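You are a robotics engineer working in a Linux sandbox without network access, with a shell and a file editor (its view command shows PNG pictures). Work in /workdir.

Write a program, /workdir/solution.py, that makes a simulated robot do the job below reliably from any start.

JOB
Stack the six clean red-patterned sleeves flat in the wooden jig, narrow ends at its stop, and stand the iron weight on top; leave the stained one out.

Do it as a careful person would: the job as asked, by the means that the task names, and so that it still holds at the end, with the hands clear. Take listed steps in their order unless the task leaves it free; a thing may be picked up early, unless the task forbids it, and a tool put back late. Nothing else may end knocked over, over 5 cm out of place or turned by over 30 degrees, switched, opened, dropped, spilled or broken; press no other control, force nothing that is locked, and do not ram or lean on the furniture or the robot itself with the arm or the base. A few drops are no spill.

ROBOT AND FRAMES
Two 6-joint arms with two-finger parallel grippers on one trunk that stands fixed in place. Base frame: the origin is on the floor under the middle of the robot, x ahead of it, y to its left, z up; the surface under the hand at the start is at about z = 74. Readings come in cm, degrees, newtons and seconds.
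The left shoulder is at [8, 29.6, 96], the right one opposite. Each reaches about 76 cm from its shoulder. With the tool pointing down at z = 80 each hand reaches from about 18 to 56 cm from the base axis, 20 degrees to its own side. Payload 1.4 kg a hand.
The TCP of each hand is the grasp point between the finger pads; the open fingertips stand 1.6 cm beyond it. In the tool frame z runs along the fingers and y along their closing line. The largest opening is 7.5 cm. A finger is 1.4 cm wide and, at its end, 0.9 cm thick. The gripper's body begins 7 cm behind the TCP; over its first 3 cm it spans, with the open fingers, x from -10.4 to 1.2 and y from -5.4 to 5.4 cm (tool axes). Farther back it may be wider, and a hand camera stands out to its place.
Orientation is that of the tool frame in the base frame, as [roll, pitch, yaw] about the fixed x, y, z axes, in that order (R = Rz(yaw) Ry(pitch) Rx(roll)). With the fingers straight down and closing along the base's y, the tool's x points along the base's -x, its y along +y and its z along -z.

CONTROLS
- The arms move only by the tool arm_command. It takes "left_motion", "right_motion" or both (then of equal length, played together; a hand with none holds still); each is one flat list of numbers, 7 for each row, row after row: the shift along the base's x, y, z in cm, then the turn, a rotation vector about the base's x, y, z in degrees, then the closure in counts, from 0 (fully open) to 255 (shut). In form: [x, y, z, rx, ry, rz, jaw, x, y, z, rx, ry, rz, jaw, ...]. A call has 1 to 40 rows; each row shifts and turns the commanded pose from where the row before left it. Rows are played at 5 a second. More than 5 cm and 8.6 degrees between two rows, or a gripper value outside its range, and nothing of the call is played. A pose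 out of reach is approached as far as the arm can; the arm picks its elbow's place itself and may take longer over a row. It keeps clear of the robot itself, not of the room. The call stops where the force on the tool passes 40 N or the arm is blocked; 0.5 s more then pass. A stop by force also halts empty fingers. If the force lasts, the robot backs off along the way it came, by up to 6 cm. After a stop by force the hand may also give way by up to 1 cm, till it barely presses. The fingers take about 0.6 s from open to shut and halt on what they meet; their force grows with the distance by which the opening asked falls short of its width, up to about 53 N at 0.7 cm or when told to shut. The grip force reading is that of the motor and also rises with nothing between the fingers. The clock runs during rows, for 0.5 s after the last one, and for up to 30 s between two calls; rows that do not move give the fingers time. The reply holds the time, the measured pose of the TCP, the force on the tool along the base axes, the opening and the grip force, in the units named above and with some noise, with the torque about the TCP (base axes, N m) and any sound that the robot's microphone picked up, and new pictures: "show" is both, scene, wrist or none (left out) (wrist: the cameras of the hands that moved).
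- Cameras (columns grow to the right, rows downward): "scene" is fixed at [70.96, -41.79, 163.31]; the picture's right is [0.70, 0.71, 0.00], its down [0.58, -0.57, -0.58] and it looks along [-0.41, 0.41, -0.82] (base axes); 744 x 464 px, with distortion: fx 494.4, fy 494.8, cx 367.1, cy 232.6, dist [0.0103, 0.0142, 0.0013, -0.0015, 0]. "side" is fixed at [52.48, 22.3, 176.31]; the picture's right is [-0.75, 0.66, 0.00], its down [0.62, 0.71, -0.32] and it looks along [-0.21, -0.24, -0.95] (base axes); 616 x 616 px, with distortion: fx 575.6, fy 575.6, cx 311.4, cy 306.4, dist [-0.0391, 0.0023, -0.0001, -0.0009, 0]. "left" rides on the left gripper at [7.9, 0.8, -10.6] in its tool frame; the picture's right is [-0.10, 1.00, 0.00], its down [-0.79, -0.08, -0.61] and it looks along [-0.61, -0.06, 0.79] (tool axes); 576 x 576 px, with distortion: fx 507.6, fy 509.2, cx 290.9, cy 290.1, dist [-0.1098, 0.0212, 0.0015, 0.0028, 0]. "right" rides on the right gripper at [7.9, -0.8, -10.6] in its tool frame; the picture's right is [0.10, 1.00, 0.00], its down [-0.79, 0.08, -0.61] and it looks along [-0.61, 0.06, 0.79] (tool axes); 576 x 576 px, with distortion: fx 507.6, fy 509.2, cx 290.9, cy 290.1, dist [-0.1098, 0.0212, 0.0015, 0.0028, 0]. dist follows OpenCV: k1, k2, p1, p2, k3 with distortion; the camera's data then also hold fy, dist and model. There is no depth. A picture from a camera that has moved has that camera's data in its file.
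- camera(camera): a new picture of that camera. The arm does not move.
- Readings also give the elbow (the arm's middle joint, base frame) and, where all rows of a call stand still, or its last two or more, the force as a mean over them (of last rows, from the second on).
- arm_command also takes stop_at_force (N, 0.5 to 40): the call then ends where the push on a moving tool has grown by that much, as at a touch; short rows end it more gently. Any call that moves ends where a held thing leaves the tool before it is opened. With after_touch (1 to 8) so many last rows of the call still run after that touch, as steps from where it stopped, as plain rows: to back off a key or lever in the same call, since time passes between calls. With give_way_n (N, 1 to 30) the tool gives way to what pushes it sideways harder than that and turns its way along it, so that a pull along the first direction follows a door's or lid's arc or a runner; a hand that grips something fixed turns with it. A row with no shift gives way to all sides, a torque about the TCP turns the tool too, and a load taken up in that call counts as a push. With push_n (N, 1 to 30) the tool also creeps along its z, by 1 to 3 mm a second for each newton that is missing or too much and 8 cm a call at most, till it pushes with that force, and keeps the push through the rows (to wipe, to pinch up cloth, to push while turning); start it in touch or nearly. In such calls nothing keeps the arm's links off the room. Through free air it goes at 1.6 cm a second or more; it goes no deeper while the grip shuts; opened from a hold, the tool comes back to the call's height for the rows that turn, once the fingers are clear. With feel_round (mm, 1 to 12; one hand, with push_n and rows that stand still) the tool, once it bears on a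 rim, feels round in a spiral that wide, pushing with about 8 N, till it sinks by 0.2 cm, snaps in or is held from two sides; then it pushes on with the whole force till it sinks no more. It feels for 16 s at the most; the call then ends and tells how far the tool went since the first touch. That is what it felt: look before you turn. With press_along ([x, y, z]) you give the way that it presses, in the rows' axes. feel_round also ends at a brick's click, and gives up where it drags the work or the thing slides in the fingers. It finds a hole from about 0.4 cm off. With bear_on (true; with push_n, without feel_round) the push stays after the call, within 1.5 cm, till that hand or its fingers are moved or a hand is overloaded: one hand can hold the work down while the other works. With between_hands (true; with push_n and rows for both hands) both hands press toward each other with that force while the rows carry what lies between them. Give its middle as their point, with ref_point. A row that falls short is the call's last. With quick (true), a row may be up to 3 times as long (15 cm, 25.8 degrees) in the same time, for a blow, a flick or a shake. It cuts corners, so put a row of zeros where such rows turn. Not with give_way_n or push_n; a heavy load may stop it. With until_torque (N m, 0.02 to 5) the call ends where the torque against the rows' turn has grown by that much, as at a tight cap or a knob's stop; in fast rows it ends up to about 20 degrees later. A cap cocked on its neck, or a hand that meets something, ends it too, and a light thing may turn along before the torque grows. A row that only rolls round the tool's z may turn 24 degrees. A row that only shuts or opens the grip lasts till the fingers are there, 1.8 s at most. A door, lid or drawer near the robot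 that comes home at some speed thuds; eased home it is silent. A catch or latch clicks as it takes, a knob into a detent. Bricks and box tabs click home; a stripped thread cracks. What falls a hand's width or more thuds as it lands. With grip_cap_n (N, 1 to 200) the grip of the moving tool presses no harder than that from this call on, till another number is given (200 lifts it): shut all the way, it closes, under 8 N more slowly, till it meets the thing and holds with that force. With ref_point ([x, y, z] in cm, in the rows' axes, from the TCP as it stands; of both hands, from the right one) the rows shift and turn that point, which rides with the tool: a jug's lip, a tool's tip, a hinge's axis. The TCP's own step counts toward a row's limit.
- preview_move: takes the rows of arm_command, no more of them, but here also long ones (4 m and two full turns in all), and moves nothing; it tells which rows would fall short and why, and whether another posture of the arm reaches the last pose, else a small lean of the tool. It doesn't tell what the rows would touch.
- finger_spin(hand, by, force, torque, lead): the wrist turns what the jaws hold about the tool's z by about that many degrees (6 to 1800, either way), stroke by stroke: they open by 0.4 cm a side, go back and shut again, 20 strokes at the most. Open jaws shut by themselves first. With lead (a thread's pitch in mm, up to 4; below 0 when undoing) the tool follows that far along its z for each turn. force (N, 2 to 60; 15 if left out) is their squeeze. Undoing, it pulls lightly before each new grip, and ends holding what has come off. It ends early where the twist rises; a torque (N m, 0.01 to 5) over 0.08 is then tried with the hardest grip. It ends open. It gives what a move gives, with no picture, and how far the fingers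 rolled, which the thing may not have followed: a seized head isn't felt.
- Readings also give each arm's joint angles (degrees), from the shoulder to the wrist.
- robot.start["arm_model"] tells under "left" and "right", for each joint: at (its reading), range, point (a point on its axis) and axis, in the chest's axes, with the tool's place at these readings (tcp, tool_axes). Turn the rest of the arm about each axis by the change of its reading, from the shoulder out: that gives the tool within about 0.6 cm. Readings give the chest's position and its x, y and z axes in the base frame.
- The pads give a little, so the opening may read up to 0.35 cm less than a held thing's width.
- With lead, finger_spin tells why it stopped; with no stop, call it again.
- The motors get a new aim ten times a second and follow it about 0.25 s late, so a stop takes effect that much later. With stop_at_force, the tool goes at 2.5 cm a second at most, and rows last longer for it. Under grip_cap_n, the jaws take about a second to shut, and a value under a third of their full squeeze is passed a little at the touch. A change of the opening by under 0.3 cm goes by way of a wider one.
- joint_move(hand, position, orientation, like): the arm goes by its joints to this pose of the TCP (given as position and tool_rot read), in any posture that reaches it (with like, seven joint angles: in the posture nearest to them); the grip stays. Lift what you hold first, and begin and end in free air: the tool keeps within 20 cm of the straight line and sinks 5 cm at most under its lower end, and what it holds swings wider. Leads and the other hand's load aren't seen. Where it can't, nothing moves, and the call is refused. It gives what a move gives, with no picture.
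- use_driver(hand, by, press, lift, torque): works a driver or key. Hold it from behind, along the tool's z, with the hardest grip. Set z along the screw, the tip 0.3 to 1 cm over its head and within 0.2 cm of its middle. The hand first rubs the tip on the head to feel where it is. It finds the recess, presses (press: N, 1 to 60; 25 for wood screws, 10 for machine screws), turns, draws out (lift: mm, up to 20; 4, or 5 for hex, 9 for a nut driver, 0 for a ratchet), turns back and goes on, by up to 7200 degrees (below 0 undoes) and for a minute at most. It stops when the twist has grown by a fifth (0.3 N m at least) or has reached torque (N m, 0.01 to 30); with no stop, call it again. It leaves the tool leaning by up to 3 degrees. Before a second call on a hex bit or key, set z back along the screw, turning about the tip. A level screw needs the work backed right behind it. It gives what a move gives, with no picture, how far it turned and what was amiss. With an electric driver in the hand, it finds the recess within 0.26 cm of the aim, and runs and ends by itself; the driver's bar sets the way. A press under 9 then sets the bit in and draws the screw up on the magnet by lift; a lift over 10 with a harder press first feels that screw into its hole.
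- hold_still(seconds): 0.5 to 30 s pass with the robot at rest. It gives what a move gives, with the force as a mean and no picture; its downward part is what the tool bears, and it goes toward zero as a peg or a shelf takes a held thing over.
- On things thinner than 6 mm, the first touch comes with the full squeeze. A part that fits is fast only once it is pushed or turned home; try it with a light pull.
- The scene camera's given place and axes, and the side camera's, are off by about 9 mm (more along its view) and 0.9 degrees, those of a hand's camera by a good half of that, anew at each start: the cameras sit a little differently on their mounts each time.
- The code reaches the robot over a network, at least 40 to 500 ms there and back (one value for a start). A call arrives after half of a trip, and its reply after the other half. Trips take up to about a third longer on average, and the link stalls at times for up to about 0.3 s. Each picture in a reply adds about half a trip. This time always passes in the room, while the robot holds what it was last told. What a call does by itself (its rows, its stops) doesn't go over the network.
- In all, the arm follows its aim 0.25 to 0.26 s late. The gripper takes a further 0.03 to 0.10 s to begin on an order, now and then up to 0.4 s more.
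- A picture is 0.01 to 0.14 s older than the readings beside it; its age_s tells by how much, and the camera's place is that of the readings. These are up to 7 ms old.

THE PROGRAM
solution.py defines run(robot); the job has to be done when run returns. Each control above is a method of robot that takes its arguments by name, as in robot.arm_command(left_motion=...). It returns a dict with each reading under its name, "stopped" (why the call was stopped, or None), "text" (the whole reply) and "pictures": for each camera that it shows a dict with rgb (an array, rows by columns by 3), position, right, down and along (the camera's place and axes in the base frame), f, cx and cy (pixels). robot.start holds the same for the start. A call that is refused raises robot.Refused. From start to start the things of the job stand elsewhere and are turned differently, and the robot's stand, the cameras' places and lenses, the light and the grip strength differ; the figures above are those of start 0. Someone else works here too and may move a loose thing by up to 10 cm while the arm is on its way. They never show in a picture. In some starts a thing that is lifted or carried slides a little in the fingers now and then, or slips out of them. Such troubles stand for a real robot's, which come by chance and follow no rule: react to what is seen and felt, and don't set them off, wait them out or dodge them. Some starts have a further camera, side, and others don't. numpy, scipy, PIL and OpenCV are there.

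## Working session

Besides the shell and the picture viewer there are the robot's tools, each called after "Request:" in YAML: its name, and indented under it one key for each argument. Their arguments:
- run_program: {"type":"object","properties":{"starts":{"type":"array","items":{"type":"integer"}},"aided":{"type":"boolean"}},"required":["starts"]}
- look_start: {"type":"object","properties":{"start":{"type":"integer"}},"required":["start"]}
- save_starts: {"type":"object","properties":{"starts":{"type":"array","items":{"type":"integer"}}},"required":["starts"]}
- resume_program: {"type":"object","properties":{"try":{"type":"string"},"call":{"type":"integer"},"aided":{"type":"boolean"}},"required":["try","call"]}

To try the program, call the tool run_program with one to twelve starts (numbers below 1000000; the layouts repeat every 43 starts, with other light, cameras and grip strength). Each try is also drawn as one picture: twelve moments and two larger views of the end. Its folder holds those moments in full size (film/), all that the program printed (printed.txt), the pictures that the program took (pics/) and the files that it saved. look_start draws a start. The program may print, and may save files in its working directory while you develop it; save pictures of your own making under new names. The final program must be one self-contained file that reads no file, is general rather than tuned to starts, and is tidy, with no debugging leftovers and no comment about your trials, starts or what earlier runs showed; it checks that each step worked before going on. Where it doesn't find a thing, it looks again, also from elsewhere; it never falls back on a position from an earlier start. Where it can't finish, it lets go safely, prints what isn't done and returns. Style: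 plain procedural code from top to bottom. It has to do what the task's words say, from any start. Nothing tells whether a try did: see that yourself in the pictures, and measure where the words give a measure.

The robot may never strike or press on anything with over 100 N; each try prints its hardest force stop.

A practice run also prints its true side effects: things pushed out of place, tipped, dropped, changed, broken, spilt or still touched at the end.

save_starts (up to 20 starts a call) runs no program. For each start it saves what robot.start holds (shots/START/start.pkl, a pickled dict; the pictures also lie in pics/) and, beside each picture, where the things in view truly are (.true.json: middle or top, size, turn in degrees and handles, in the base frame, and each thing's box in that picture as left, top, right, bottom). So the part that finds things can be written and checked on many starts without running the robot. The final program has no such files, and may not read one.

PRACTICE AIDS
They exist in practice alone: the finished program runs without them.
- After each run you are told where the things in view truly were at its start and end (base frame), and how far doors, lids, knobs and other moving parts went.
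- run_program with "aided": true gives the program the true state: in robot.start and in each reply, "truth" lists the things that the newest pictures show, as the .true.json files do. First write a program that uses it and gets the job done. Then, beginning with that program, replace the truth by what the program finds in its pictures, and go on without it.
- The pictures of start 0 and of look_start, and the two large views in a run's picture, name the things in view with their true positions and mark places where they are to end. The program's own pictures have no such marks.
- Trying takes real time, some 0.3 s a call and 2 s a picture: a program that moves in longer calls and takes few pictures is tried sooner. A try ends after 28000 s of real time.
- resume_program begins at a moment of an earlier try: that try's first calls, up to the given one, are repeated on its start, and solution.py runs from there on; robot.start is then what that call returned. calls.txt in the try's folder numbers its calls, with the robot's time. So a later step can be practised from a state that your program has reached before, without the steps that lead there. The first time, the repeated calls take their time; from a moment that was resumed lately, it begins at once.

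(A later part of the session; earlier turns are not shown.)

```bash
cd /workdir; cat dev/p4.py; cat dev/sum.sh dev/brief.sh
```

```text
# ---------------------------------------------------------------- weight

def camera_clear(job, place, axes):
    camera = place + axes @ [7.9, 0, -10.6]
    gaps = [np.hypot(max(0, -cv2.pointPolygonTest(part["corners"][:, :2].astype(np.float32), tuple(camera[:2]), True)), max(0, camera[2] - part["high"]))
            for part in things(job, margin=0)]
    return min(gaps + [camera[2] - TOP]) > 2.8 and (camera[0] > 22 or camera[2] > 90)


def stance(arm, job, foot, lean):
    """Tool axes with this lean in which the arm can hold the standing weight with its camera clear of everything, or None."""
    knob = foot + KNOB
    for swing in (0, 12, -12, 24, -24, 36, -36, 50, -50):
        axes = turn(z=bearing(arm, knob) + swing) @ turn(y=-lean) @ DOWN
        if all(camera_clear(job, knob - back * axes[:, 2], axes) for back in (0, 2, 4)) and reaches(arm, (knob + [0, 0, 2], axes), 3):
            return axes
    return None


def plan_weight(arms, job, foot, goal):
    """The arm that can carry the weight most upright, and its tool axes for taking it and for setting it down; or None."""
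    for lean, arm in itertools.product((15, 25, 33, 40, 45, 50), arms):
        taking, setting = stance(arm, job, foot, lean), stance(arm, job, goal, lean)
        if taking is not None and setting is not None:
            note('   plan', arm['name'], lean, foot, np.degrees(np.arctan2([taking[1, 2], setting[1, 2]], [taking[0, 2], setting[0, 2]])))  #D
            return arm, taking, setting
    return None


def weight_in(view, job, goal):
    """Where the view shows the weight's foot, on the table or on the stack, and how well it matches."""
    foot, match = spot_weight(view, outof(job["jig"], (34, 12, TOP)), (28, 45))
    x, y, _ = into(job["jig"], foot)
    if x < 27 and abs(y) < 8:
        foot, match = spot_weight(view, (foot[0], foot[1], goal[2]), (3, 3), 0.3)
    note('   scene weight', foot, match, into(job['jig'], foot)); wsnap(view, foot)  #D
    return foot, match


def find_weight(arms, job, goal, thorough):
    """Look for the weight with the scene camera, and in doubt also with the right hand's, turned to each side above the jig."""
    for arm in arms:
        withdraw(arm)
    view = scene_view(arms[0]["robot"])
    found = [weight_in(dict(view, place=view["place"] + job["scene_shift"]), job, goal)]
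    wtruth(arms[0]['robot'], job)  #D
    if thorough or found[0][1] < 0.65:
        for heading in (-12, 10, 32, 54):
            move(arms[0], [tip_at(job["jig"], (20, -4, 18), (0, -22, heading))], 7.5, rest=2, show="wrist")
            found.append(weight_in(hand_view(arms[0]), job, goal))
        withdraw(arms[0])
    foot, match = max(found, key=lambda sighting: sighting[1])
    if match < 0.5:
        raise Unfinished("the weight is not found")
    return foot


def see_weight(arm, foot, axes, back, room):
    """Look from this far back at the weight. Returns its foot, if it shows within this room of where it is expected."""
    move(arm, [(foot + KNOB - back * axes[:, 2], axes)], step=2, rest=2, show="wrist")
    view = hand_view(arm)
    dump(arm, {'knob': foot + KNOB})  #D
    knob, match = fit_weight(view, spot_weight(view, foot, (room, room))[0])
    note('   knob', knob - KNOB - foot, round(match, 2)); wsnap(view, knob - KNOB)  #D
    near = (np.abs(knob - KNOB - foot) < (room + 1, room + 1, 4)).all()
    return knob - KNOB if near and match > 0.7 else None


def grip_knob(arm, knob, axes):
    """Shut the fingers on the knob. Tells whether they hold it."""
    move(arm, [(knob - 1.5 * axes[:, 2], axes)], step=1.2)
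    arrive(arm, (knob, axes), 0.35, step=0.8)
    move(arm, [], 0, rest=5)
    wtruth(arm['robot'], None, arm)  #D
    return 2 < arm["gap"] < 3.3


def carry(arm, job, knob, axes):
    """Bring the held knob just above this place, low and if possible through the jig's open end. Tells whether it is still held.

    The first lift only takes up the load, and shows by how much the arm sags under it."""
    place, taking = arm["place"], arm["axes"]
    gate = outof(job["jig"], (32, 0, knob[2] + 3.5)), taking
    by_gate = into(job["jig"], place)[0] > 28 and reaches(arm, gate)
    legs = [([(place + [0, 0, 7], taking)], 1.2), ([(place + [0, 0, 5.5], taking)] + [gate] * int(by_gate) + [(knob + [0, 0, 4], axes)], 1.6)]
    for poses, step in legs + [([(knob + [0, 0, height], axes)], 0.8) for height in (2.5, 1.2)]:
        if arm["gap"] > 1:
            move(arm, poses, step=step)
            wtruth(arm['robot'], None, arm)  #D
    return arm["gap"] > 1


def set_down(arm):
    """Sink by the shoulder alone until the load stands, so that no other joint shoves it sideways."""
    q = arm["motors"] + arm["bias"]
    sink = np.array([0, 0.3 / -forward(arm, q)[2][2, 1], 0, 0, 0, 0])
    for k in range(2, 50):
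        pose = forward(arm, q + k * sink)[:2]
        move(arm, [pose], free=False)
        if arm["place"][2] > pose[0][2] + 0.5:
            break
    wtruth(arm['robot'], None, arm)  #D


def let_go(arm):
    """Stop aiming above the load, open and back off."""
    arm["lead"] = np.array([-PLAY, PLAY])
    move(arm, [(arm["place"], arm["axes"])], free=False)
    move(arm, [], 6, rest=4)
    place, axes = arm["place"], arm["axes"]
    move(arm, [(place - 1.5 * axes[:, 2] + [0, 0, 1.5], axes), (place - 4 * axes[:, 2] + [0, 0, 5], axes)], step=1.2)


def draw_near(arms, foot):
    """Slide a distant weight toward the nearest shoulder, with the shut fingertips pressed on its knob. Tells whether it was seen.

    The hand leans far out for this, and is rolled to keep its camera off the table."""
    arm = min(arms, key=lambda arm: np.linalg.norm(from_shoulder(arm, foot)))
    distance, away = np.linalg.norm(from_shoulder(arm, foot)), outward(arm, foot)
    if distance < 62:
        raise Unfinished("the weight cannot be gripped where it stands")
    axes = turn(z=bearing(arm, foot)) @ turn(y=-48 - 27 * ramp(distance, 66, 75)) @ DOWN @ turn(z=60)
    note('   draw', arm['name'], distance)  #D
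    move(arm, [(foot + KNOB - 10 * axes[:, 2] + [0, 0, 7], axes)], 7.5, rest=0)
    for back, room in ((10, 9), (5, 2)):
        foot = see_weight(arm, foot, axes, back, room)
        if foot is None:
            return False
    top = foot + [0, 0, 4.4] - 1.6 * axes[:, 2]
    if not reaches(arm, (top, axes), 0):
        raise Unfinished("the weight is out of reach")
    move(arm, [(top - 2 * away + [0, 0, 2.2], axes)], 0, step=1.2)
    arrive(arm, (top + [0, 0, 1.7], axes), 0.4, step=0.8)
    wtruth(arm['robot'], None, arm)  #D
    move(arm, [(top, axes)], step=0.8, free=False)
    wtruth(arm['robot'], None, arm)  #D
    lead, rates = arm["lead"], forward(arm, arm["motors"])[2][2]
    arm["lead"] = lead - 2.5 * PLAY * rates / (PLAY @ rates ** 2)
    move(arm, [(top - back * away, axes) for back in (0.3, 6.5)], step=0.8, free=False)
    arm["lead"] = lead
    wtruth(arm['robot'], None, arm)  #D
    move(arm, [(arm["place"] - back * away + [0, 0, up], axes) for back, up in ((0, 2), (3, 5))], step=1.2)
    return True


def fetch(arms, job, rough, goal):
    """Carry the weight from about this place to the goal, or draw it nearer if it stands too far off. Tells whether it was seen."""
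    plan = plan_weight(arms, job, rough, goal)
    if plan is None:
        return draw_near(arms, rough)
    arm, taking, setting = plan
    move(arm, [(goal + KNOB - 7 * setting[:, 2] + [0, 0, 2], setting)], 7.5, rest=2, show="wrist")
    look(arm, job)
    snap('goal')  #D
    move(arm, [(rough + KNOB - 10 * taking[:, 2] + [0, 0, 4], taking)], rest=0)
    foot = see_weight(arm, rough, taking, 10, 9)
    if foot is None:
        return False
    plan = plan_weight([arm], job, np.r_[foot[:2], rough[2]], goal)
    if plan is None:
        return draw_near([arm], foot)
    arm, taking, setting = plan
    foot = see_weight(arm, foot, taking, 3.5, 2)
    if foot is None:
        return False
    hold = KNOB + [0, 0, 0.7 * taking[2, 2] ** 2]
    if grip_knob(arm, foot + hold, taking) and carry(arm, job, goal + hold + outward(arm, goal), setting):
        set_down(arm)
    let_go(arm)
    return True


def place_weight(arms, job):
    """Move the weight until the scene camera shows it standing on the middle of the stack."""
    goal = outof(job["jig"], (13.8, 0, DECK + 0.1 * job["stacked"] + 0.2))
    missed = 0
    for attempt in range(12):
        rough = find_weight(arms, job, goal, missed > 1)
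        if np.linalg.norm(rough - goal) < 1.7 + 0.15 * attempt:
            return
        missed = 0 if fetch(arms, job, rough, goal) else missed + 1
    raise Unfinished("the weight does not stand on the middle of the stack")


# ---------------------------------------------------------------- the job

def clear_away(arm):
    if arm["opening"] == 0 and arm["gap"] > HELD:
        set_down(arm)
        let_go(arm)
    withdraw(arm)


def run(robot):
    right, left = new_arm(robot, "right", (27, -45, 98)), new_arm(robot, "left", (30, 29, 98))
    undone = "stacking the clean sleeves and standing the weight on them"
    try:
        withdraw(left)
        withdraw(right)
        job = find_jig(right)
        stack_sleeves(right, left, job)
        undone = "standing the weight on the stack"
        place_weight((right, left), job)
    except (Unfinished, robot.Refused) as reason:
        print("Not done: %s, because %s." % (undone, reason))
    for arm in (right, left):
        try:
            clear_away(arm)
        except (Unfinished, robot.Refused) as reason:
            print("Not done: taking the %s hand clear, because %s." % (arm["name"], reason))
    truth(robot, 'end')  #D
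for r in "$@"; do echo "== $r"; sh /workdir/dev/show.sh $r 200 | awk '/^SLEEVE/{printf "\nS%s:", $2} /^ drag/{printf " D"} /^ shut/{printf " shut%s", $NF} /^ faults/{printf " chk"} /on stop/{printf " stop%.2f", $3} /tucked/{printf " TUCK"} /RESYNC/{printf " RESYNC"} /HOOKED/{printf " HOOKED"} /JAM/{printf " JAM"} /stopped/{printf " STOPPED"} /scene weight/{printf "\nW:"} /^ knob/{printf " knob"} /nolook/{printf " nolook"}  END{print ""}'; sh /workdir/dev/show.sh $r 220 | grep "TRUE end"; cat /workdir/runs/$r*/printed.txt | head -5; done
sh /workdir/dev/show.sh $1 190 | grep -vE " cam |slid|touch|HELD before| seen|sleeve [0-9]" | awk '/short/{printf "%s", substr($0,7); s=1; next} {if(s)print ""; s=0; print}' | cut -c1-${2:-200}
```

Request:
run_program:
  starts: [129,130,131,133,134,137,138,142,143,144,145,148]

```text
start 129: the program ran to its end; ended at 432 s after 253 calls; force stops 0; side effects: none; picture: runs/094_start129/film.png
truly, at the start (base frame, cm): red-patterned sleeve middle [38.4, 39.2, 75.0]; red-patterned sleeve middle [38.7, 31.9, 75.0]; red-patterned sleeve middle [39.0, 25.1, 75.0]; red-patterned sleeve middle [38.4, 17.9, 75.0]; red-patterned sleeve middle [39.0, 3.9, 75.0]; red-patterned sleeve middle [38.4, -3.2, 75.0]; round iron weight middle [55.5, -6.6, 76.3], turned -180.0 degrees; red locking key middle [28.5, -37.0, 75.0], turned -83.0 degrees; red locking key middle [36.5, -37.0, 75.0], turned -98.0 degrees; stained red-patterned sleeve middle [38.7, 11.1, 75.0]; steel printing frame middle [31.0, -54.5, 74.9], turned -90.0 degrees; spit picture block middle [47.8, -41.5, 75.2], turned -2.0 degrees; letter r block middle [47.8, -48.0, 75.2], turned -96.0 degrees; letter a block middle [47.8, -35.0, 75.2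], turned -87.0 degrees; letter o block middle [55.5, -40.6, 75.2], turned -85.0 degrees; letter a block middle [55.5, -46.1, 75.2], turned 88.0 degrees
truly, at the end (base frame, cm): red-patterned sleeve middle [38.5, -19.6, 75.5]; red-patterned sleeve middle [38.4, -19.7, 75.5]; red-patterned sleeve middle [38.5, -19.8, 75.4]; red-patterned sleeve middle [38.5, -19.9, 75.3]; red-patterned sleeve middle [38.4, -20.0, 75.3]; red-patterned sleeve middle [38.6, -19.6, 75.2]; round iron weight middle [37.2, -19.6, 77.8], turned 173.0 degrees; red locking key middle [28.5, -37.0, 75.0], turned -83.0 degrees; steel printing frame middle [31.0, -54.5, 74.9], turned -90.0 degrees; red locking key middle [36.5, -37.0, 75.0], turned -98.0 degrees; letter r block middle [47.8, -48.0, 75.2], turned -96.0 degrees; spit picture block middle [47.8, -41.5, 75.2], turned -2.0 degrees; letter a block middle [47.8, -35.0, 75.2], turned -87.0 degrees; stained red-patterned sleeve middle [37.7, 11.2, 75.0]; letter a block middle [55.5, -46.1, 75.2], turned 88.0 degrees; letter o block middle [55.5, -40.6, 75.2], turned -85.0 degrees

start 130: the program ran to its end; ended at 500 s after 285 calls; force stops 0; side effects: none; picture: runs/094_start130/film.png
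truly, at the start (base frame, cm): red-patterned sleeve middle [43.4, 39.2, 75.0]; red-patterned sleeve middle [43.7, 31.9, 75.0]; red-patterned sleeve middle [44.0, 25.1, 75.0]; red-patterned sleeve middle [43.4, 17.9, 75.0]; red-patterned sleeve middle [44.0, 3.9, 75.0]; red-patterned sleeve middle [43.4, -3.2, 75.0]; round iron weight middle [63.7, -15.8, 76.3], turned -60.0 degrees; red locking key middle [33.5, -37.0, 75.0], turned -83.0 degrees; stained red-patterned sleeve middle [43.7, 11.1, 75.0]; steel printing frame middle [36.0, -54.5, 74.9], turned -90.0 degrees; red locking key middle [41.5, -37.0, 75.0], turned -98.0 degrees; spit picture block middle [52.8, -41.5, 75.2], turned -2.0 degrees; letter r block middle [52.8, -48.0, 75.2], turned -96.0 degrees; letter a block middle [52.8, -35.0, 75.2], turned -87.0 degrees; yellow spacing bar middle [38.5, -72.0, 74.6], turned 2.0 degrees; letter a block middle [60.5, -46.1, 75.2], turned 88.0 degrees
truly, at the end (base frame, cm): red-patterned sleeve middle [43.4, -19.9, 75.7]; red-patterned sleeve middle [43.4, -19.6, 75.5]; red-patterned sleeve middle [43.4, -19.8, 75.4]; red-patterned sleeve middle [43.5, -19.5, 75.3]; red-patterned sleeve middle [43.4, -19.9, 75.3]; red-patterned sleeve middle [43.8, -19.8, 75.2]; round iron weight middle [43.6, -19.3, 77.8], turned -58.0 degrees; red locking key middle [33.5, -37.0, 75.0], turned -83.0 degrees; steel printing frame middle [36.0, -54.5, 74.9], turned -90.0 degrees; red locking key middle [41.5, -37.0, 75.0], turned -98.0 degrees; letter r block middle [52.8, -48.0, 75.2], turned -96.0 degrees; spit picture block middle [52.8, -41.5, 75.2], turned -2.0 degrees; stained red-patterned sleeve middle [43.0, 10.7, 75.0]; letter a block middle [52.8, -35.0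, 75.2], turned -87.0 degrees; yellow spacing bar middle [38.5, -72.0, 74.6], turned 2.0 degrees; letter a block middle [60.5, -46.1, 75.2], turned 88.0 degrees

start 131: the program ran to its end; ended at 505 s after 268 calls; force stops 0; side effects: none; picture: runs/094_start131/film.png
truly, at the start (base frame, cm): red-patterned sleeve middle [33.4, 34.2, 75.0]; red-patterned sleeve middle [33.7, 26.9, 75.0]; red-patterned sleeve middle [34.0, 20.1, 75.0]; red-patterned sleeve middle [33.4, 12.9, 75.0]; red-patterned sleeve middle [34.0, -1.1, 75.0]; red-patterned sleeve middle [33.4, -8.2, 75.0]; round iron weight middle [64.8, -29.9, 76.3], turned -159.0 degrees; red locking key middle [23.5, -42.0, 75.0], turned -83.0 degrees; red locking key middle [31.5, -42.0, 75.0], turned -98.0 degrees; stained red-patterned sleeve middle [33.7, 6.1, 75.0]; steel printing frame middle [26.0, -59.5, 74.9], turned -90.0 degrees; spit picture block middle [42.8, -46.5, 75.2], turned -2.0 degrees; letter r block middle [42.8, -53.0, 75.2], turned -96.0 degrees; letter a block middle [42.8, -40.0, 75.2], turned -87.0 degrees; letter o block middle [50.5, -45.6, 75.2], turned -85.0 degrees; letter a block middle [50.5, -51.1, 75.2], turned 88.0 degrees
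truly, at the end (base frame, cm): red-patterned sleeve middle [33.5, -24.9, 75.5]; red-patterned sleeve middle [33.5, -24.8, 75.5]; red-patterned sleeve middle [33.5, -24.6, 75.4]; red-patterned sleeve middle [33.5, -24.5, 75.3]; red-patterned sleeve middle [33.5, -24.7, 75.3]; red-patterned sleeve middle [33.5, -24.8, 75.2]; round iron weight middle [32.7, -24.7, 77.8], turned -113.0 degrees; red locking key middle [23.5, -42.0, 75.0], turned -83.0 degrees; red locking key middle [31.5, -42.0, 75.0], turned -98.0 degrees; steel printing frame middle [26.0, -59.5, 74.9], turned -90.0 degrees; spit picture block middle [42.8, -46.5, 75.2], turned -2.0 degrees; letter a block middle [42.8, -40.0, 75.2], turned -87.0 degrees; letter r block middle [42.8, -53.0, 75.2], turned -96.0 degrees; letter o block middle [50.5, -45.6, 75.2], turned -85.0 degrees; stained red-patterned sleeve middle [33.4, 5.7, 75.0]; letter m block middle [50.5, -40.0, 75.2], turned -94.0 degrees

start 133: the program ran to its end; ended at 530 s after 302 calls; force stops 0; side effects: none; picture: runs/094_start133/film.png
truly, at the start (base frame, cm): red-patterned sleeve middle [38.4, 49.2, 75.0]; red-patterned sleeve middle [38.7, 41.9, 75.0]; red-patterned sleeve middle [39.0, 35.1, 75.0]; red-patterned sleeve middle [38.4, 27.9, 75.0]; red-patterned sleeve middle [39.0, 13.9, 75.0]; red-patterned sleeve middle [38.4, 6.8, 75.0]; round iron weight middle [58.3, 2.4, 76.3], turned 34.0 degrees; steel printing frame middle [31.0, -44.5, 74.9], turned -90.0 degrees; red locking key middle [28.5, -27.0, 75.0], turned -83.0 degrees; red locking key middle [36.5, -27.0, 75.0], turned -98.0 degrees; stained red-patterned sleeve middle [38.7, 21.1, 75.0]; letter r block middle [47.8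, -38.0, 75.2], turned -96.0 degrees; spit picture block middle [47.8, -31.5, 75.2], turned -2.0 degrees; letter a block middle [47.8, -25.0, 75.2], turned -87.0 degrees; letter a block middle [55.5, -36.1, 75.2], turned 88.0 degrees; letter s block middle [55.5, -41.7, 75.2], turned -93.0 degrees
truly, at the end (base frame, cm): red-patterned sleeve middle [38.5, -9.9, 75.5]; red-patterned sleeve middle [38.6, -9.6, 75.5]; red-patterned sleeve middle [38.5, -9.4, 75.4]; red-patterned sleeve middle [38.5, -9.6, 75.3]; red-patterned sleeve middle [38.4, -10.0, 75.3]; red-patterned sleeve middle [38.5, -9.3, 75.2]; round iron weight middle [38.0, -9.9, 77.8], turned 11.0 degrees; steel printing frame middle [31.0, -44.5, 74.9], turned -90.0 degrees; red locking key middle [28.5, -27.0, 75.0], turned -83.0 degrees; yellow spacing bar middle [33.5, -62.0, 74.6], turned 2.0 degrees; red locking key middle [36.5, -27.0, 75.0], turned -98.0 degrees; letter r block middle [47.8, -38.0, 75.2], turned -96.0 degrees; spit picture block middle [47.8, -31.5, 75.2], turned -2.0 degrees; stained red-patterned sleeve middle [38.5, 20.5, 75.0]; spit picture block middle [55.5, -47.3, 75.2], turned 3.0 degrees; letter s block middle [55.5, -41.7, 75.2], turned -93.0 degrees

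start 134: the program ran to its end; ended at 465 s after 260 calls; force stops 0; side effects: none; picture: runs/094_start134/film.png
truly, at the start (base frame, cm): red-patterned sleeve middle [43.4, 34.2, 75.0]; red-patterned sleeve middle [43.7, 26.9, 75.0]; red-patterned sleeve middle [44.0, 20.1, 75.0]; red-patterned sleeve middle [43.4, 12.9, 75.0]; red-patterned sleeve middle [44.0, -1.0, 75.0]; red-patterned sleeve middle [43.4, -8.1, 75.0]; round iron weight middle [73.0, -17.3, 76.3], turned -16.0 degrees; red locking key middle [33.5, -42.0, 75.0], turned -83.0 degrees; red locking key middle [41.5, -42.0, 75.0], turned -98.0 degrees; steel printing frame middle [36.0, -59.5, 74.9], turned -90.0 degrees; stained red-patterned sleeve middle [43.7, 6.2, 75.0]; spit picture block middle [52.8, -46.5, 75.2], turned -2.0 degrees; letter a block middle [52.8, -40.0, 75.2], turned -87.0 degrees; letter r block middle [52.8, -53.0, 75.2], turned -96.0 degrees; letter o block middle [60.5, -45.5, 75.2], turned -85.0 degrees; yellow spacing bar middle [38.5, -77.0, 74.6], turned 2.0 degrees
truly, at the end (base frame, cm): red-patterned sleeve middle [43.5, -24.8, 75.5]; red-patterned sleeve middle [43.5, -24.4, 75.5]; red-patterned sleeve middle [43.5, -24.6, 75.4]; red-patterned sleeve middle [43.5, -24.3, 75.3]; red-patterned sleeve middle [43.6, -24.5, 75.3]; red-patterned sleeve middle [43.5, -24.2, 75.2]; round iron weight middle [43.7, -24.4, 77.8], turned -20.0 degrees; red locking key middle [33.5, -42.0, 75.0], turned -83.0 degrees; red locking key middle [41.5, -42.0, 75.0], turned -98.0 degrees; steel printing frame middle [36.0, -59.5, 74.9], turned -90.0 degrees; spit picture block middle [52.8, -46.5, 75.2], turned -2.0 degrees; letter a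 block middle [52.8, -40.0, 75.2], turned -87.0 degrees; letter r block middle [52.8, -53.0, 75.2], turned -96.0 degrees; stained red-patterned sleeve middle [43.3, 5.5, 75.0]; letter o block middle [60.5, -45.5, 75.2], turned -85.0 degrees; letter m block middle [60.5, -40.0, 75.2], turned -94.0 degrees

start 137: the program ran to its end; ended at 429 s after 240 calls; force stops 1, the hardest at 40 N; side effects: none; picture: runs/094_start137/film.png
truly, at the start (base frame, cm): red-patterned sleeve middle [33.4, 39.2, 75.0]; red-patterned sleeve middle [33.7, 31.9, 75.0]; red-patterned sleeve middle [34.0, 25.1, 75.0]; red-patterned sleeve middle [33.4, 17.9, 75.0]; red-patterned sleeve middle [34.0, 3.9, 75.0]; red-patterned sleeve middle [33.4, -3.2, 75.0]; round iron weight middle [63.4, -16.2, 76.3], turned 140.0 degrees; red locking key middle [31.5, -37.0, 75.0], turned -98.0 degrees; red locking key middle [23.5, -37.0, 75.0], turned -83.0 degrees; steel printing frame middle [26.0, -54.5, 74.9], turned -90.0 degrees; spit picture block middle [42.8, -41.5, 75.2], turned -2.0 degrees; letter r block middle [42.8, -48.0, 75.2], turned -96.0 degrees; letter a block middle [42.8, -35.0, 75.2], turned -87.0 degrees; stained red-patterned sleeve middle [33.7, 11.1, 75.0]; letter o block middle [50.5, -40.6, 75.2], turned -85.0 degrees; letter a block middle [50.5, -46.1, 75.2], turned 88.0 degrees
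truly, at the end (base frame, cm): red-patterned sleeve middle [33.5, -19.6, 75.5]; red-patterned sleeve middle [33.6, -19.5, 75.5]; red-patterned sleeve middle [33.5, -19.5, 75.4]; red-patterned sleeve middle [33.5, -19.3, 75.3]; red-patterned sleeve middle [33.5, -19.6, 75.3]; red-patterned sleeve middle [33.5, -19.7, 75.2]; round iron weight middle [32.7, -19.5, 77.8], turned 172.0 degrees; red locking key middle [23.5, -37.0, 75.0], turned -83.0 degrees; red locking key middle [31.5, -37.0, 75.0], turned -98.0 degrees; steel printing frame middle [26.0, -54.5, 74.9], turned -90.0 degrees; spit picture block middle [42.8, -41.5, 75.2], turned -2.0 degrees; letter r block middle [42.8, -48.0, 75.2], turned -96.0 degrees; letter a block middle [42.8, -35.0, 75.2], turned -87.0 degrees; letter a block middle [50.5, -46.1, 75.2], turned 88.0 degrees; letter o block middle [50.5, -40.6, 75.2], turned -85.0 degrees; letter s block middle [50.5, -51.7, 75.2], turned -93.0 degrees

start 138: the program ran to its end; ended at 494 s after 278 calls; force stops 0; side effects: none; picture: runs/094_start138/film.png
truly, at the start (base frame, cm): red-patterned sleeve middle [43.4, 44.2, 75.0]; red-patterned sleeve middle [43.7, 36.9, 75.0]; red-patterned sleeve middle [44.0, 30.1, 75.0]; red-patterned sleeve middle [43.4, 22.9, 75.0]; red-patterned sleeve middle [44.0, 8.9, 75.0]; red-patterned sleeve middle [43.4, 1.8, 75.0]; round iron weight middle [70.0, -17.4, 76.3], turned 96.0 degrees; steel printing frame middle [36.0, -49.5, 74.9], turned -90.0 degrees; red locking key middle [33.5, -32.0, 75.0], turned -83.0 degrees; stained red-patterned sleeve middle [43.7, 16.1, 75.0]; red locking key middle [41.5, -32.0, 75.0], turned -98.0 degrees; letter r block middle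 [52.8, -43.0, 75.2], turned -96.0 degrees; spit picture block middle [52.8, -36.5, 75.2], turned -2.0 degrees; letter a block middle [52.8, -30.0, 75.2], turned -87.0 degrees; yellow spacing bar middle [38.5, -67.0, 74.6], turned 2.0 degrees; letter a block middle [60.5, -41.1, 75.2], turned 88.0 degrees
truly, at the end (base frame, cm): red-patterned sleeve middle [43.7, -14.9, 75.5]; red-patterned sleeve middle [43.5, -14.8, 75.5]; red-patterned sleeve middle [43.4, -14.9, 75.4]; red-patterned sleeve middle [43.4, -15.0, 75.3]; red-patterned sleeve middle [43.4, -15.0, 75.3]; red-patterned sleeve middle [43.5, -14.3, 75.2]; round iron weight middle [43.3, -14.2, 77.8], turned 107.0 degrees; steel printing frame middle [36.0, -49.5, 74.9], turned -90.0 degrees; red locking key middle [33.5, -32.0, 75.0], turned -83.0 degrees; red locking key middle [41.5, -32.0, 75.0], turned -98.0 degrees; yellow spacing bar middle [38.5, -67.0, 74.6], turned 2.0 degrees; letter r block middle [52.8, -43.0, 75.2], turned -96.0 degrees; spit picture block middle [52.8, -36.5, 75.2], turned -2.0 degrees; stained red-patterned sleeve middle [43.3, 15.7, 75.0]; letter a block middle [52.8, -30.0, 75.2], turned -87.0 degrees; letter s block middle [60.5, -46.7, 75.2], turned -93.0 degrees

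start 142: the program ran to its end; ended at 517 s after 292 calls; force stops 0; side effects: none; picture: runs/094_start142/film.png
truly, at the start (base frame, cm): red-patterned sleeve middle [43.4, 49.2, 75.0]; red-patterned sleeve middle [43.7, 41.9, 75.0]; red-patterned sleeve middle [44.0, 35.1, 75.0]; red-patterned sleeve middle [43.4, 27.9, 75.0]; red-patterned sleeve middle [44.0, 14.0, 75.0]; red-patterned sleeve middle [43.4, 6.9, 75.0]; round iron weight middle [64.6, 9.7, 76.3], turned 29.0 degrees; steel printing frame middle [36.0, -44.5, 74.9], turned -90.0 degrees; red locking key middle [33.5, -27.0, 75.0], turned -83.0 degrees; red locking key middle [41.5, -27.0, 75.0], turned -98.0 degrees; letter r block middle [52.8, -38.0, 75.2], turned -96.0 degrees; stained red-patterned sleeve middle [43.7, 21.2, 75.0]; spit picture block middle [52.8, -31.5, 75.2], turned -2.0 degrees; letter a block middle [52.8, -25.0, 75.2], turned -87.0 degrees; yellow spacing bar middle [38.5, -62.0, 74.6], turned 2.0 degrees; letter a block middle [60.5, -36.1, 75.2], turned 88.0 degrees
truly, at the end (base frame, cm): red-patterned sleeve middle [43.5, -9.8, 75.5]; red-patterned sleeve middle [43.4, -9.5, 75.5]; red-patterned sleeve middle [43.5, -9.2, 75.4]; red-patterned sleeve middle [43.6, -9.5, 75.4]; red-patterned sleeve middle [43.5, -9.1, 75.3]; red-patterned sleeve middle [43.4, -9.1, 75.2]; round iron weight middle [43.5, -10.2, 77.8], turned 1.0 degrees; steel printing frame middle [36.0, -44.5, 74.9], turned -90.0 degrees; red locking key middle [33.5, -27.0, 75.0], turned -83.0 degrees; yellow spacing bar middle [38.5, -62.0, 74.6], turned 2.0 degrees; red locking key middle [41.5, -27.0, 75.0], turned -98.0 degrees; letter r block middle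 [52.8, -38.0, 75.2], turned -96.0 degrees; stained red-patterned sleeve middle [42.9, 20.2, 75.0]; spit picture block middle [52.8, -31.5, 75.2], turned -2.0 degrees; letter a block middle [52.8, -25.0, 75.2], turned -87.0 degrees; spit picture block middle [60.5, -47.3, 75.2], turned 3.0 degrees

start 143: the program ran to its end; ended at 559 s after 300 calls; force stops 1, the hardest at 40 N; side effects: none; picture: runs/094_start143/film.png
truly, at the start (base frame, cm): red-patterned sleeve middle [38.4, 44.2, 75.0]; red-patterned sleeve middle [38.7, 36.9, 75.0]; red-patterned sleeve middle [39.0, 30.1, 75.0]; red-patterned sleeve middle [38.4, 22.9, 75.0]; red-patterned sleeve middle [39.0, 9.0, 75.0]; red-patterned sleeve middle [38.4, 1.9, 75.0]; round iron weight middle [66.6, -4.7, 76.3], turned -130.0 degrees; red locking key middle [28.5, -32.0, 75.0], turned -83.0 degrees; steel printing frame middle [31.0, -49.5, 74.9], turned -90.0 degrees; red locking key middle [36.5, -32.0, 75.0], turned -98.0 degrees; stained red-patterned sleeve middle [38.7, 16.2, 75.0]; letter r block middle [47.8, -43.0, 75.2], turned -96.0 degrees; spit picture block middle [47.8, -36.5, 75.2], turned -2.0 degrees; letter a block middle [47.8, -30.0, 75.2], turned -87.0 degrees; letter a block middle [55.5, -41.1, 75.2], turned 88.0 degrees; letter o block middle [55.5, -35.5, 75.2], turned -85.0 degrees
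truly, at the end (base frame, cm): red-patterned sleeve middle [38.7, -14.4, 75.5]; red-patterned sleeve middle [38.4, -14.4, 75.5]; red-patterned sleeve middle [38.5, -14.5, 75.4]; red-patterned sleeve middle [38.4, -14.4, 75.4]; red-patterned sleeve middle [38.5, -14.6, 75.3]; red-patterned sleeve middle [38.5, -14.5, 75.2]; round iron weight middle [38.0, -14.2, 77.8], turned -127.0 degrees; steel printing frame middle [31.0, -49.5, 74.9], turned -90.0 degrees; red locking key middle [28.5, -32.0, 75.0], turned -83.0 degrees; red locking key middle [36.5, -32.0, 75.0], turned -98.0 degrees; letter r block middle [47.8, -43.0, 75.2], turned -96.0 degrees; spit picture block middle [47.8, -36.5, 75.2], turned -2.0 degrees; yellow spacing bar middle [33.5, -67.0, 74.6], turned 2.0 degrees; letter a block middle [47.8, -30.0, 75.2], turned -87.0 degrees; stained red-patterned sleeve middle [38.1, 15.4, 75.0]; letter s block middle [55.5, -46.7, 75.2], turned -93.0 degrees

start 144: the program ran to its end; ended at 597 s after 298 calls; force stops 0; side effects: none; picture: runs/094_start144/film.png
truly, at the start (base frame, cm): red-patterned sleeve middle [33.4, 49.2, 75.0]; red-patterned sleeve middle [33.7, 41.9, 75.0]; red-patterned sleeve middle [34.0, 35.1, 75.0]; red-patterned sleeve middle [33.4, 27.9, 75.0]; red-patterned sleeve middle [34.0, 13.9, 75.0]; red-patterned sleeve middle [33.4, 6.8, 75.0]; round iron weight middle [55.2, -6.8, 76.3], turned -95.0 degrees; steel printing frame middle [26.0, -44.5, 74.9], turned -90.0 degrees; red locking key middle [31.5, -27.0, 75.0], turned -98.0 degrees; letter r block middle [42.8, -38.0, 75.2], turned -96.0 degrees; red locking key middle [23.5, -27.0, 75.0], turned -83.0 degrees; spit picture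 block middle [42.8, -31.5, 75.2], turned -2.0 degrees; stained red-patterned sleeve middle [33.7, 21.1, 75.0]; letter a block middle [42.8, -25.0, 75.2], turned -87.0 degrees; letter a block middle [50.5, -36.1, 75.2], turned 88.0 degrees; letter s block middle [50.5, -41.7, 75.2], turned -93.0 degrees
truly, at the end (base frame, cm): red-patterned sleeve middle [33.7, -9.5, 75.5]; red-patterned sleeve middle [33.5, -9.5, 75.5]; red-patterned sleeve middle [33.5, -9.9, 75.4]; red-patterned sleeve middle [33.6, -9.6, 75.3]; red-patterned sleeve middle [33.5, -9.8, 75.3]; red-patterned sleeve middle [33.5, -9.6, 75.2]; round iron weight middle [32.5, -9.4, 77.7], turned -83.0 degrees; steel printing frame middle [26.0, -44.5, 74.9], turned -90.0 degrees; letter r block middle [42.8, -38.0, 75.2], turned -96.0 degrees; red locking key middle [23.5, -27.0, 75.0], turned -83.0 degrees; red locking key middle [31.5, -27.0, 75.0], turned -98.0 degrees; yellow spacing bar middle [28.5, -62.0, 74.6], turned 2.0 degrees; spit picture block middle [42.8, -31.5, 75.2], turned -2.0 degrees; letter s block middle [50.5, -41.7, 75.2], turned -93.0 degrees; spit picture block middle [50.5, -47.3, 75.2], turned 3.0 degrees; stained red-patterned sleeve middle [33.3, 21.1, 75.0]

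start 145: the program ran to its end; ended at 486 s after 256 calls; force stops 1, the hardest at 40 N; side effects: none; picture: runs/094_start145/film.png
truly, at the start (base frame, cm): red-patterned sleeve middle [33.4, 39.2, 75.0]; red-patterned sleeve middle [33.7, 31.9, 75.0]; red-patterned sleeve middle [34.0, 25.1, 75.0]; red-patterned sleeve middle [33.4, 17.9, 75.0]; red-patterned sleeve middle [34.0, 4.0, 75.0]; red-patterned sleeve middle [33.4, -3.2, 75.0]; round iron weight middle [55.2, -15.7, 76.3], turned 8.0 degrees; red locking key middle [31.5, -37.0, 75.0], turned -98.0 degrees; red locking key middle [23.5, -37.0, 75.0], turned -83.0 degrees; steel printing frame middle [26.0, -54.5, 74.9], turned -90.0 degrees; spit picture block middle [42.8, -41.5, 75.2], turned -2.0 degrees; letter r block middle [42.8, -48.0, 75.2], turned -96.0 degrees; letter a block middle [42.8, -35.0, 75.2], turned -87.0 degrees; stained red-patterned sleeve middle [33.7, 11.1, 75.0]; letter o block middle [50.5, -40.6, 75.2], turned -85.0 degrees; letter a block middle [50.5, -46.1, 75.2], turned 88.0 degrees
truly, at the end (base frame, cm): red-patterned sleeve middle [33.5, -19.6, 75.5]; red-patterned sleeve middle [33.6, -19.6, 75.5]; red-patterned sleeve middle [33.6, -19.5, 75.4]; red-patterned sleeve middle [33.5, -19.7, 75.3]; red-patterned sleeve middle [33.5, -19.6, 75.3]; red-patterned sleeve middle [33.7, -19.5, 75.2]; round iron weight middle [31.8, -19.9, 77.7], turned 12.0 degrees; red locking key middle [23.5, -37.0, 75.0], turned -83.0 degrees; red locking key middle [31.5, -37.0, 75.0], turned -98.0 degrees; steel printing frame middle [26.0, -54.5, 74.9], turned -90.0 degrees; spit picture block middle [42.8, -41.5, 75.2], turned -2.0 degrees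; letter r block middle [42.8, -48.0, 75.2], turned -96.0 degrees; letter a block middle [42.8, -35.0, 75.2], turned -87.0 degrees; letter a block middle [50.5, -46.1, 75.2], turned 88.0 degrees; letter o block middle [50.5, -40.6, 75.2], turned -85.0 degrees; stained red-patterned sleeve middle [33.0, 10.6, 75.0]

start 148: the program ran to its end; ended at 453 s after 245 calls; force stops 0; side effects: none; picture: runs/094_start148/film.png
truly, at the start (base frame, cm): red-patterned sleeve middle [38.4, 34.2, 75.0]; red-patterned sleeve middle [38.7, 26.9, 75.0]; red-patterned sleeve middle [39.0, 20.1, 75.0]; red-patterned sleeve middle [38.4, 12.9, 75.0]; red-patterned sleeve middle [39.0, -1.1, 75.0]; red-patterned sleeve middle [38.4, -8.2, 75.0]; round iron weight middle [65.2, -14.1, 76.3], turned 87.0 degrees; red locking key middle [28.5, -42.0, 75.0], turned -83.0 degrees; red locking key middle [36.5, -42.0, 75.0], turned -98.0 degrees; steel printing frame middle [31.0, -59.5, 74.9], turned -90.0 degrees; stained red-patterned sleeve middle [38.7, 6.1, 75.0]; spit picture block middle [47.8, -46.5, 75.2], turned -2.0 degrees; letter a block middle [47.8, -40.0, 75.2], turned -87.0 degrees; letter r block middle [47.8, -53.0, 75.2], turned -96.0 degrees; letter o block middle [55.5, -45.6, 75.2], turned -85.0 degrees; letter m block middle [55.5, -40.0, 75.2], turned -94.0 degrees
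truly, at the end (base frame, cm): red-patterned sleeve middle [38.4, -24.6, 75.5]; red-patterned sleeve middle [38.4, -24.6, 75.5]; red-patterned sleeve middle [38.4, -24.6, 75.4]; red-patterned sleeve middle [38.5, -24.8, 75.3]; red-patterned sleeve middle [38.5, -24.9, 75.3]; red-patterned sleeve middle [38.5, -24.8, 75.2]; round iron weight middle [38.3, -24.1, 77.8], turned 83.0 degrees; red locking key middle [28.5, -42.0, 75.0], turned -83.0 degrees; red locking key middle [36.5, -42.0, 75.0], turned -98.0 degrees; steel printing frame middle [31.0, -59.5, 74.9], turned -90.0 degrees; spit picture block middle [47.8, -46.5, 75.2], turned -2.0 degrees; letter a block middle [47.8, -40.0, 75.2], turned -87.0 degrees; letter r block middle [47.8, -53.0, 75.2], turned -96.0 degrees; stained red-patterned sleeve middle [37.8, 6.0, 75.0]; letter o block middle [55.5, -45.6, 75.2], turned -85.0 degrees; letter m block middle [55.5, -40.0, 75.2], turned -94.0 degrees
```

```bash
cd /workdir; for s in 137 143 145; do echo "=== $s"; grep -n -B6 -A12 "stopped\|force" runs/094_start$s/log.txt | cut -c1-420 | head -60; done
```

```text
=== 137
192-  mv r t 171.8 err [-0.24  0.07 -0.28] [ 0.01 -0.05  0.33] F [ 2.8  6.1 -1.3] gap 0.17 
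193-  mv r t 173.2 err [-0.34 -0.27 -0.63] [-0.96  1.45 -0.2 ] F [ 3.8  5.  -2. ] gap 0.17 
194-  mv r t 174.7 err [-0.37 -0.32 -0.79] [-1.47  1.62 -0.79] F [ 3.5  3.2 -2.7] gap 0.17 
195-  mv r t 176.1 err [-0.36 -0.16 -0.62] [-1.13  1.54 -1.18] F [ 4.6  2.1 -4.2] gap 0.17 
196-  mv r t 177.7 err [ 0.2  -0.12 -0.33] [-0.32  0.21 -0.72] F [-4.3  1.3  2.9] gap 0.17 
197-  mv r t 179.2 err [ 0.26 -0.2  -0.23] [-0.63 -0.05 -0.94] F [-4.4  4.1  1.4] gap 0.17 
198:  mv r t 181.9 err [-0.04 -0.18  0.78] [ 2.52  1.18 -0.3 ] F [-1.2  2.1 -0.5] gap 0.17 stopped in row 10 (right hand): the force on the tool passed its limit at 40 N (the readings are from after the stop); the commanded pose is now the measured one
199-   ROWS [[  0.13  -1.03  -1.3   -0.42  -0.03  -0.64 255.  ]
200- [ -0.12  -0.82  -1.04   0.25   0.01   0.29 255.  ]
201- [ -0.12  -0.82  -1.03   0.25   0.01   0.3  255.  ]
202- [ -0.13  -0.82  -1.02   0.26   0.01   0.3  255.  ]
203- [ -0.59  -0.8   -1.32  -2.99   0.8   -0.   255.  ]
204- [ -0.6   -0.65  -0.91  -1.56   0.29   0.27 255.  ]] [-21.9, 35.0, 0.0, 132.6, 9.2, 26.4, -3.5] t: 181.9
205-left_position: [31.84, 35.0, 100.12]
206-left_tool_rot: [179.3, -0.7, 179.2]
207:left_force: [-0.8, -0.1, -0.1]
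208-left_torque: [0.02, 0.03, 0.0]
209-left_finger_gap: 7.49
210:left_grip_force: 0.1
211-left_joint angles: [-8.9, 8.1, 0.0, 91.2, 81.2, 90.8, -9.7]
212-left_elbow: [11.81, 30.93, 121.81]
213-right_position: [34.45, -25.51, 79.73]
214-right_tool_rot: [116.5, 6.3, 159.6]
215:right_force: [-1.2, 2.1, -0.5]
216-right_torque: [-0.11, 0.0, 0.0]
217-right_finger_gap: 0.17
218:right_grip_force: 51.9
219-right_joint angles: [-21.9, 35.0, 0.0, 132.6, 9.2, 26.4, -3.5]
220-right_elbow: [21.91, -36.57, 117.72]
221-right joints allow a turn about the tool's z of: [130.0, -120.0]
222-chest position: [-0.01, 0.01, 95.99]
223-chest axes: [[1.0, 0.0, 0.0], [0.0, 1.0, 0.0], [0.0, 0.0, 1.0]]
224-stops so far: 1, the hardest at 40 N
225:stopped in row 10 (right hand): the force on the tool passed its limit at 40 N (the readings are from after the stop); the commande
226:   RESYNC 0.8 ['stopped in row 10 (right hand): the force on the tool passed its limit at 40 N (the readings are from after the stop); the commanded pose is now the measured one']
227-  mv r t 183.3 err [-0.46  0.24  0.37] [ 1.74  0.74 -0.02] F [ 1.6 -3.7 -3.8] gap 0.17 
228-  mv r t 187.1 err [ 0.45 -0.22  0.19] [-0.08 -0.07  0.46] F [ 0.5  1.7 -3.6] gap 1.96 
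229-   dump 20
230-   cam [0. 0. 0.] [-0.03 -0.01  0.06 -0.01 -0.17 -0.13] 108 0.82
231-  mv r t 189.6 err [-0.04 -0.19 -0.02] [ 0.05 -0.73 -0.4 ] F [ 4.2 -3.2 -1.2] gap 7.49 
232-   dump 21
233-   cam [0. 0. 0.] [-0.54 -0.58  0.11 -0.28  0.69  0.54] 362 0.9
234-     seen [15 16 14 16]
235-   faults [0.   0.07 0.02 0.03] [0.05 0.15 0.15 0.15 0.15 0.15 0.25 0.25 0.25]
236-  mv r t 191.8 err [-0.25 -0.03 -0.36] [-0.55  1.1   0.27] F [-4.6  1.3  1. ] gap 7.49 
237-   dump 22
238-   cam [0. 0. 0.] [-0.33  0.09  0.22 -0.74 -0.95 -0.46] 614 0.97
=== 143
58-  mv r t 56.6 err [-0.1  -0.04 -0.08] [ 0.05  0.29 -0.12] F [-4.5 -4.7  2.2] gap 3.35 
59-   slid [-0.11  0.36  0.12]
60-  mv r t 58.1 err [0.1  0.09 0.09] [ 0.29  0.05 -0.05] F [-5.1 -5.8  1.1] gap 3.35 
61-   slid [0.1  1.6  0.26]
62-  mv r t 60.4 err [-0.21 -0.21 -0.49] [-1.21  0.72  0.01] F [-0.7  0.7  3.8] gap 3.35 
63-   shut 15.21 [15.16 -2.15  1.92] 0.14
64:  mv r t 63.8 err [ 0.02  1.88 -3.78] [ 0.32 -0.48  0.59] F [-3.1 -3.4  2.8] gap 0.14 stopped in row 6 (right hand): the force on the tool passed its limit at 40 N (the readings are from after the stop); the commanded pose is now the measured one
65-   ROWS [[  0.06  -0.26   2.31  -0.36  -1.04   0.89 255.  ]
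66- [ -0.03  -0.33   1.07   0.1   -0.05  -0.1  255.  ]
67- [  0.01  -0.64   1.56   0.02   0.02  -0.   255.  ]
68- [  0.    -0.64   1.56   0.02   0.02   0.   255.  ]
69- [ -0.    -0.64   1.56   0.02   0.02   0.   255.  ]
70- [ -0.01  -0.64   1.56   0.03   0.02   0.   255.  ]] [33.8, 36.4, 0.0, 120.0, -24.2, 66.6, 59.6] t: 63.8
71-left_position: [32.28, 39.75, 98.98]
72-left_tool_rot: [-179.6, -0.2, -180.0]
73:left_force: [1.0, 0.5, 0.3]
74-left_torque: [0.0, 0.0, 0.0]
75-left_finger_gap: 7.51
76:left_grip_force: 0.1
77-left_joint angles: [-17.8, 11.2, 0.0, 90.0, 79.1, 89.7, -17.8]
78-left_elbow: [12.93, 32.36, 121.92]
79-right_position: [39.56, 4.62, 81.33]
80-right_tool_rot: [128.6, 8.3, 160.7]
81:right_force: [-3.1, -3.4, 2.8]
82-right_torque: [-0.07, 0.09, 0.06]
83-right_finger_gap: 0.14
84:right_grip_force: 59.2
85-right_joint angles: [33.8, 36.4, 0.0, 120.0, -24.2, 66.6, 59.6]
86-right_elbow: [20.73, -20.23, 117.09]
87-right joints allow a turn about the tool's z of: [50.0, -180.0]
88-chest position: [0.01, -0.01, 96.01]
89-chest axes: [[1.0, 0.0, 0.0], [0.0, 1.0, 0.0], [0.0, 0.0, 1.0]]
90-stops so far: 1, the hardest at 40 N
91:stopped in row 6 (right hand): the force on the tool passed its limit at 40 N (the readings are from after the stop); the commanded 
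92:   RESYNC 4.22 ['stopped in row 6 (right hand): the force on the tool passed its limit at 40 N (the readings are from after the stop); the commanded pose is now the measured one']
93-  mv r t 66.6 err [ 0.38  0.4  -0.24] [ 0.43 -1.    0.02] F [ 4.3  3.4 -2.9] gap 0.14 
94-  mv r t 68.2 err [ 0.76  0.14 -0.37] [-0.22 -0.94 -1.02] F [ 6.3  1.6 -2.8] gap 0.14 
95-  mv r t 69.7 err [ 0.88  0.11 -0.68] [-0.96 -0.75 -1.9 ] F [-4.7  1.9  1. ] gap 0.14 
96-  mv r t 72.4 err [ 0.09  0.24 -0.55] [ 0.9   0.48 -0.38] F [ 0.8 -2.4  2.5] gap 0.14 
97-  mv r t 73.7 err [0.75 0.14 0.07] [ 0.13 -1.61 -0.11] F [ 2.9 -2.  -3.9] gap 0.14 
98-  mv r t 77.9 err [0.43 0.15 0.3 ] [-0.02 -0.85  0.31] F [-0.4  3.1 -3.7] gap 2.05 
99-   dump 8
100-   cam [0. 0. 0.] [-0.12 -0.08  0.2  -0.77 -0.29 -0.33] 145 0.96
101-  mv r t 80.4 err [-0.46 -0.01  0.06] [-0.07  0.33 -0.08] F [ 4.2 -1.6 -2.6] gap 7.48 
102-   dump 9
103-   cam [0. 0. 0.] [-0.39 -0.47  0.41  0.41  0.49  0.58] 438 0.9
104-     seen [13 16 13 16]
=== 145
58-  mv r t 56.1 err [0.08 0.   0.24] [ 0.09 -0.11 -0.16] F [-3.1 -4.   3.1] gap 3.47 
59-   slid [0.09 0.4  0.44]
60-  mv r t 57.6 err [ 0.01 -0.06  0.03] [ 0.14 -0.1  -0.18] F [-4.7 -4.9  2.7] gap 3.47 
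61-   slid [0.01 1.44 0.2 ]
62-  mv r t 59.9 err [-0.27 -0.15 -0.3 ] [-0.91  0.56  0.12] F [1.3 0.8 3.4] gap 3.47 
63-   shut 15.11 [15.14 -2.11  1.43] 0.11
64:  mv r t 63.0 err [-0.37  2.79 -7.17] [-0.18  0.22  0.4 ] F [-0.9  0.   3. ] gap 0.11 stopped in row 4 (right hand): the force on the tool passed its limit at 40 N (the readings are from after the stop); the commanded pose is now the measured one
65-   ROWS [[ -0.13  -0.32   2.    -0.27  -0.96   0.73 255.  ]
66- [ -0.13  -0.37   1.2   -0.1    0.06  -0.13 255.  ]
67- [ -0.08  -0.64   1.4    0.02  -0.05  -0.02 255.  ]
68- [ -0.08  -0.63   1.39   0.02  -0.05  -0.02 255.  ]
69- [ -0.07  -0.63   1.39   0.02  -0.05  -0.02 255.  ]
70- [ -0.06  -0.62   1.39   0.02  -0.06  -0.02 255.  ]] [32.7, 30.8, 0.0, 142.2, -44.7, 64.2, 63.2] t: 63.0
71-left_position: [32.3, 34.44, 98.91]
72-left_tool_rot: [-179.6, -0.3, -179.7]
73:left_force: [-0.2, -0.8, -0.3]
74-left_torque: [0.03, 0.01, 0.01]
75-left_finger_gap: 7.51
76:left_grip_force: 0.1
77-left_joint angles: [-8.5, 8.7, 0.0, 93.2, 78.5, 89.6, -8.2]
78-left_elbow: [11.99, 30.89, 122.08]
79-right_position: [33.37, 0.39, 80.72]
80-right_tool_rot: [124.1, 6.6, 158.7]
81:right_force: [-0.9, 0.0, 3.0]
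82-right_torque: [-0.04, 0.09, 0.02]
83-right_finger_gap: 0.11
84:right_grip_force: 50.1
85-right_joint angles: [32.7, 30.8, 0.0, 142.2, -44.7, 64.2, 63.2]
86-right_elbow: [19.19, -21.51, 118.37]
87-right joints allow a turn about the tool's z of: [50.0, -190.0]
88-chest position: [-0.01, -0.0, 96.01]
89-chest axes: [[1.0, 0.0, 0.0], [0.0, 1.0, 0.0], [0.0, 0.0, 1.0]]
90-stops so far: 1, the hardest at 40 N
91:stopped in row 4 (right hand): the force on the tool passed its limit at 40 N (the readings are from after the stop); the commanded
92:   RESYNC 7.7 ['stopped in row 4 (right hand): the force on the tool passed its limit at 40 N (the readings are from after the stop); the commanded pose is now the measured one']
93-  mv r t 66.9 err [ 0.09  0.31 -0.19] [ 0.78 -0.14  0.36] F [ 3.6  3.5 -3.3] gap 0.11 
94-  mv r t 68.2 err [ 0.56  0.07 -0.22] [ 0.52 -0.03 -1.45] F [ 0.4  1.2 -3.7] gap 0.11 
95-  mv r t 69.5 err [ 0.36 -0.14 -0.57] [-0.71  0.51 -1.74] F [-4.7  1.7  1.2] gap 0.11 
96-  mv r t 71.0 err [ 0.38 -0.25 -0.59] [-0.49 -0.15 -0.72] F [-3.9  3.8  1.9] gap 0.11 
97-  mv r t 73.7 err [ 0.15 -0.02 -0.25] [ 0.43 -0.52 -0.19] F [ 2.  -3.8 -3.4] gap 0.11 
98-  mv r t 75.2 err [ 0.37 -0.08 -0.27] [-0.03 -1.01  0.06] F [ 2.6 -3.7 -4.2] gap 0.11 
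99-  mv r t 79.2 err [ 0.06 -0.18  0.11] [-0.33 -0.12 -0.04] F [ 1.5  1.5 -3. ] gap 2.02 
100-   dump 8
101-   cam [0. 0. 0.] [-0.17 -0.14  0.32 -0.5  -0.07  0.25] 154 1.0
102-  mv r t 82.0 err [-0.06 -0.08 -0.01] [-0.07 -0.44 -0.04] F [ 2.5 -3.4 -1.8] gap 7.52 
103-   dump 9
104-   cam [0. 0. 0.] [-0.6  -0.79 -0.16  0.53  1.6   1.91] 420 0.95
```

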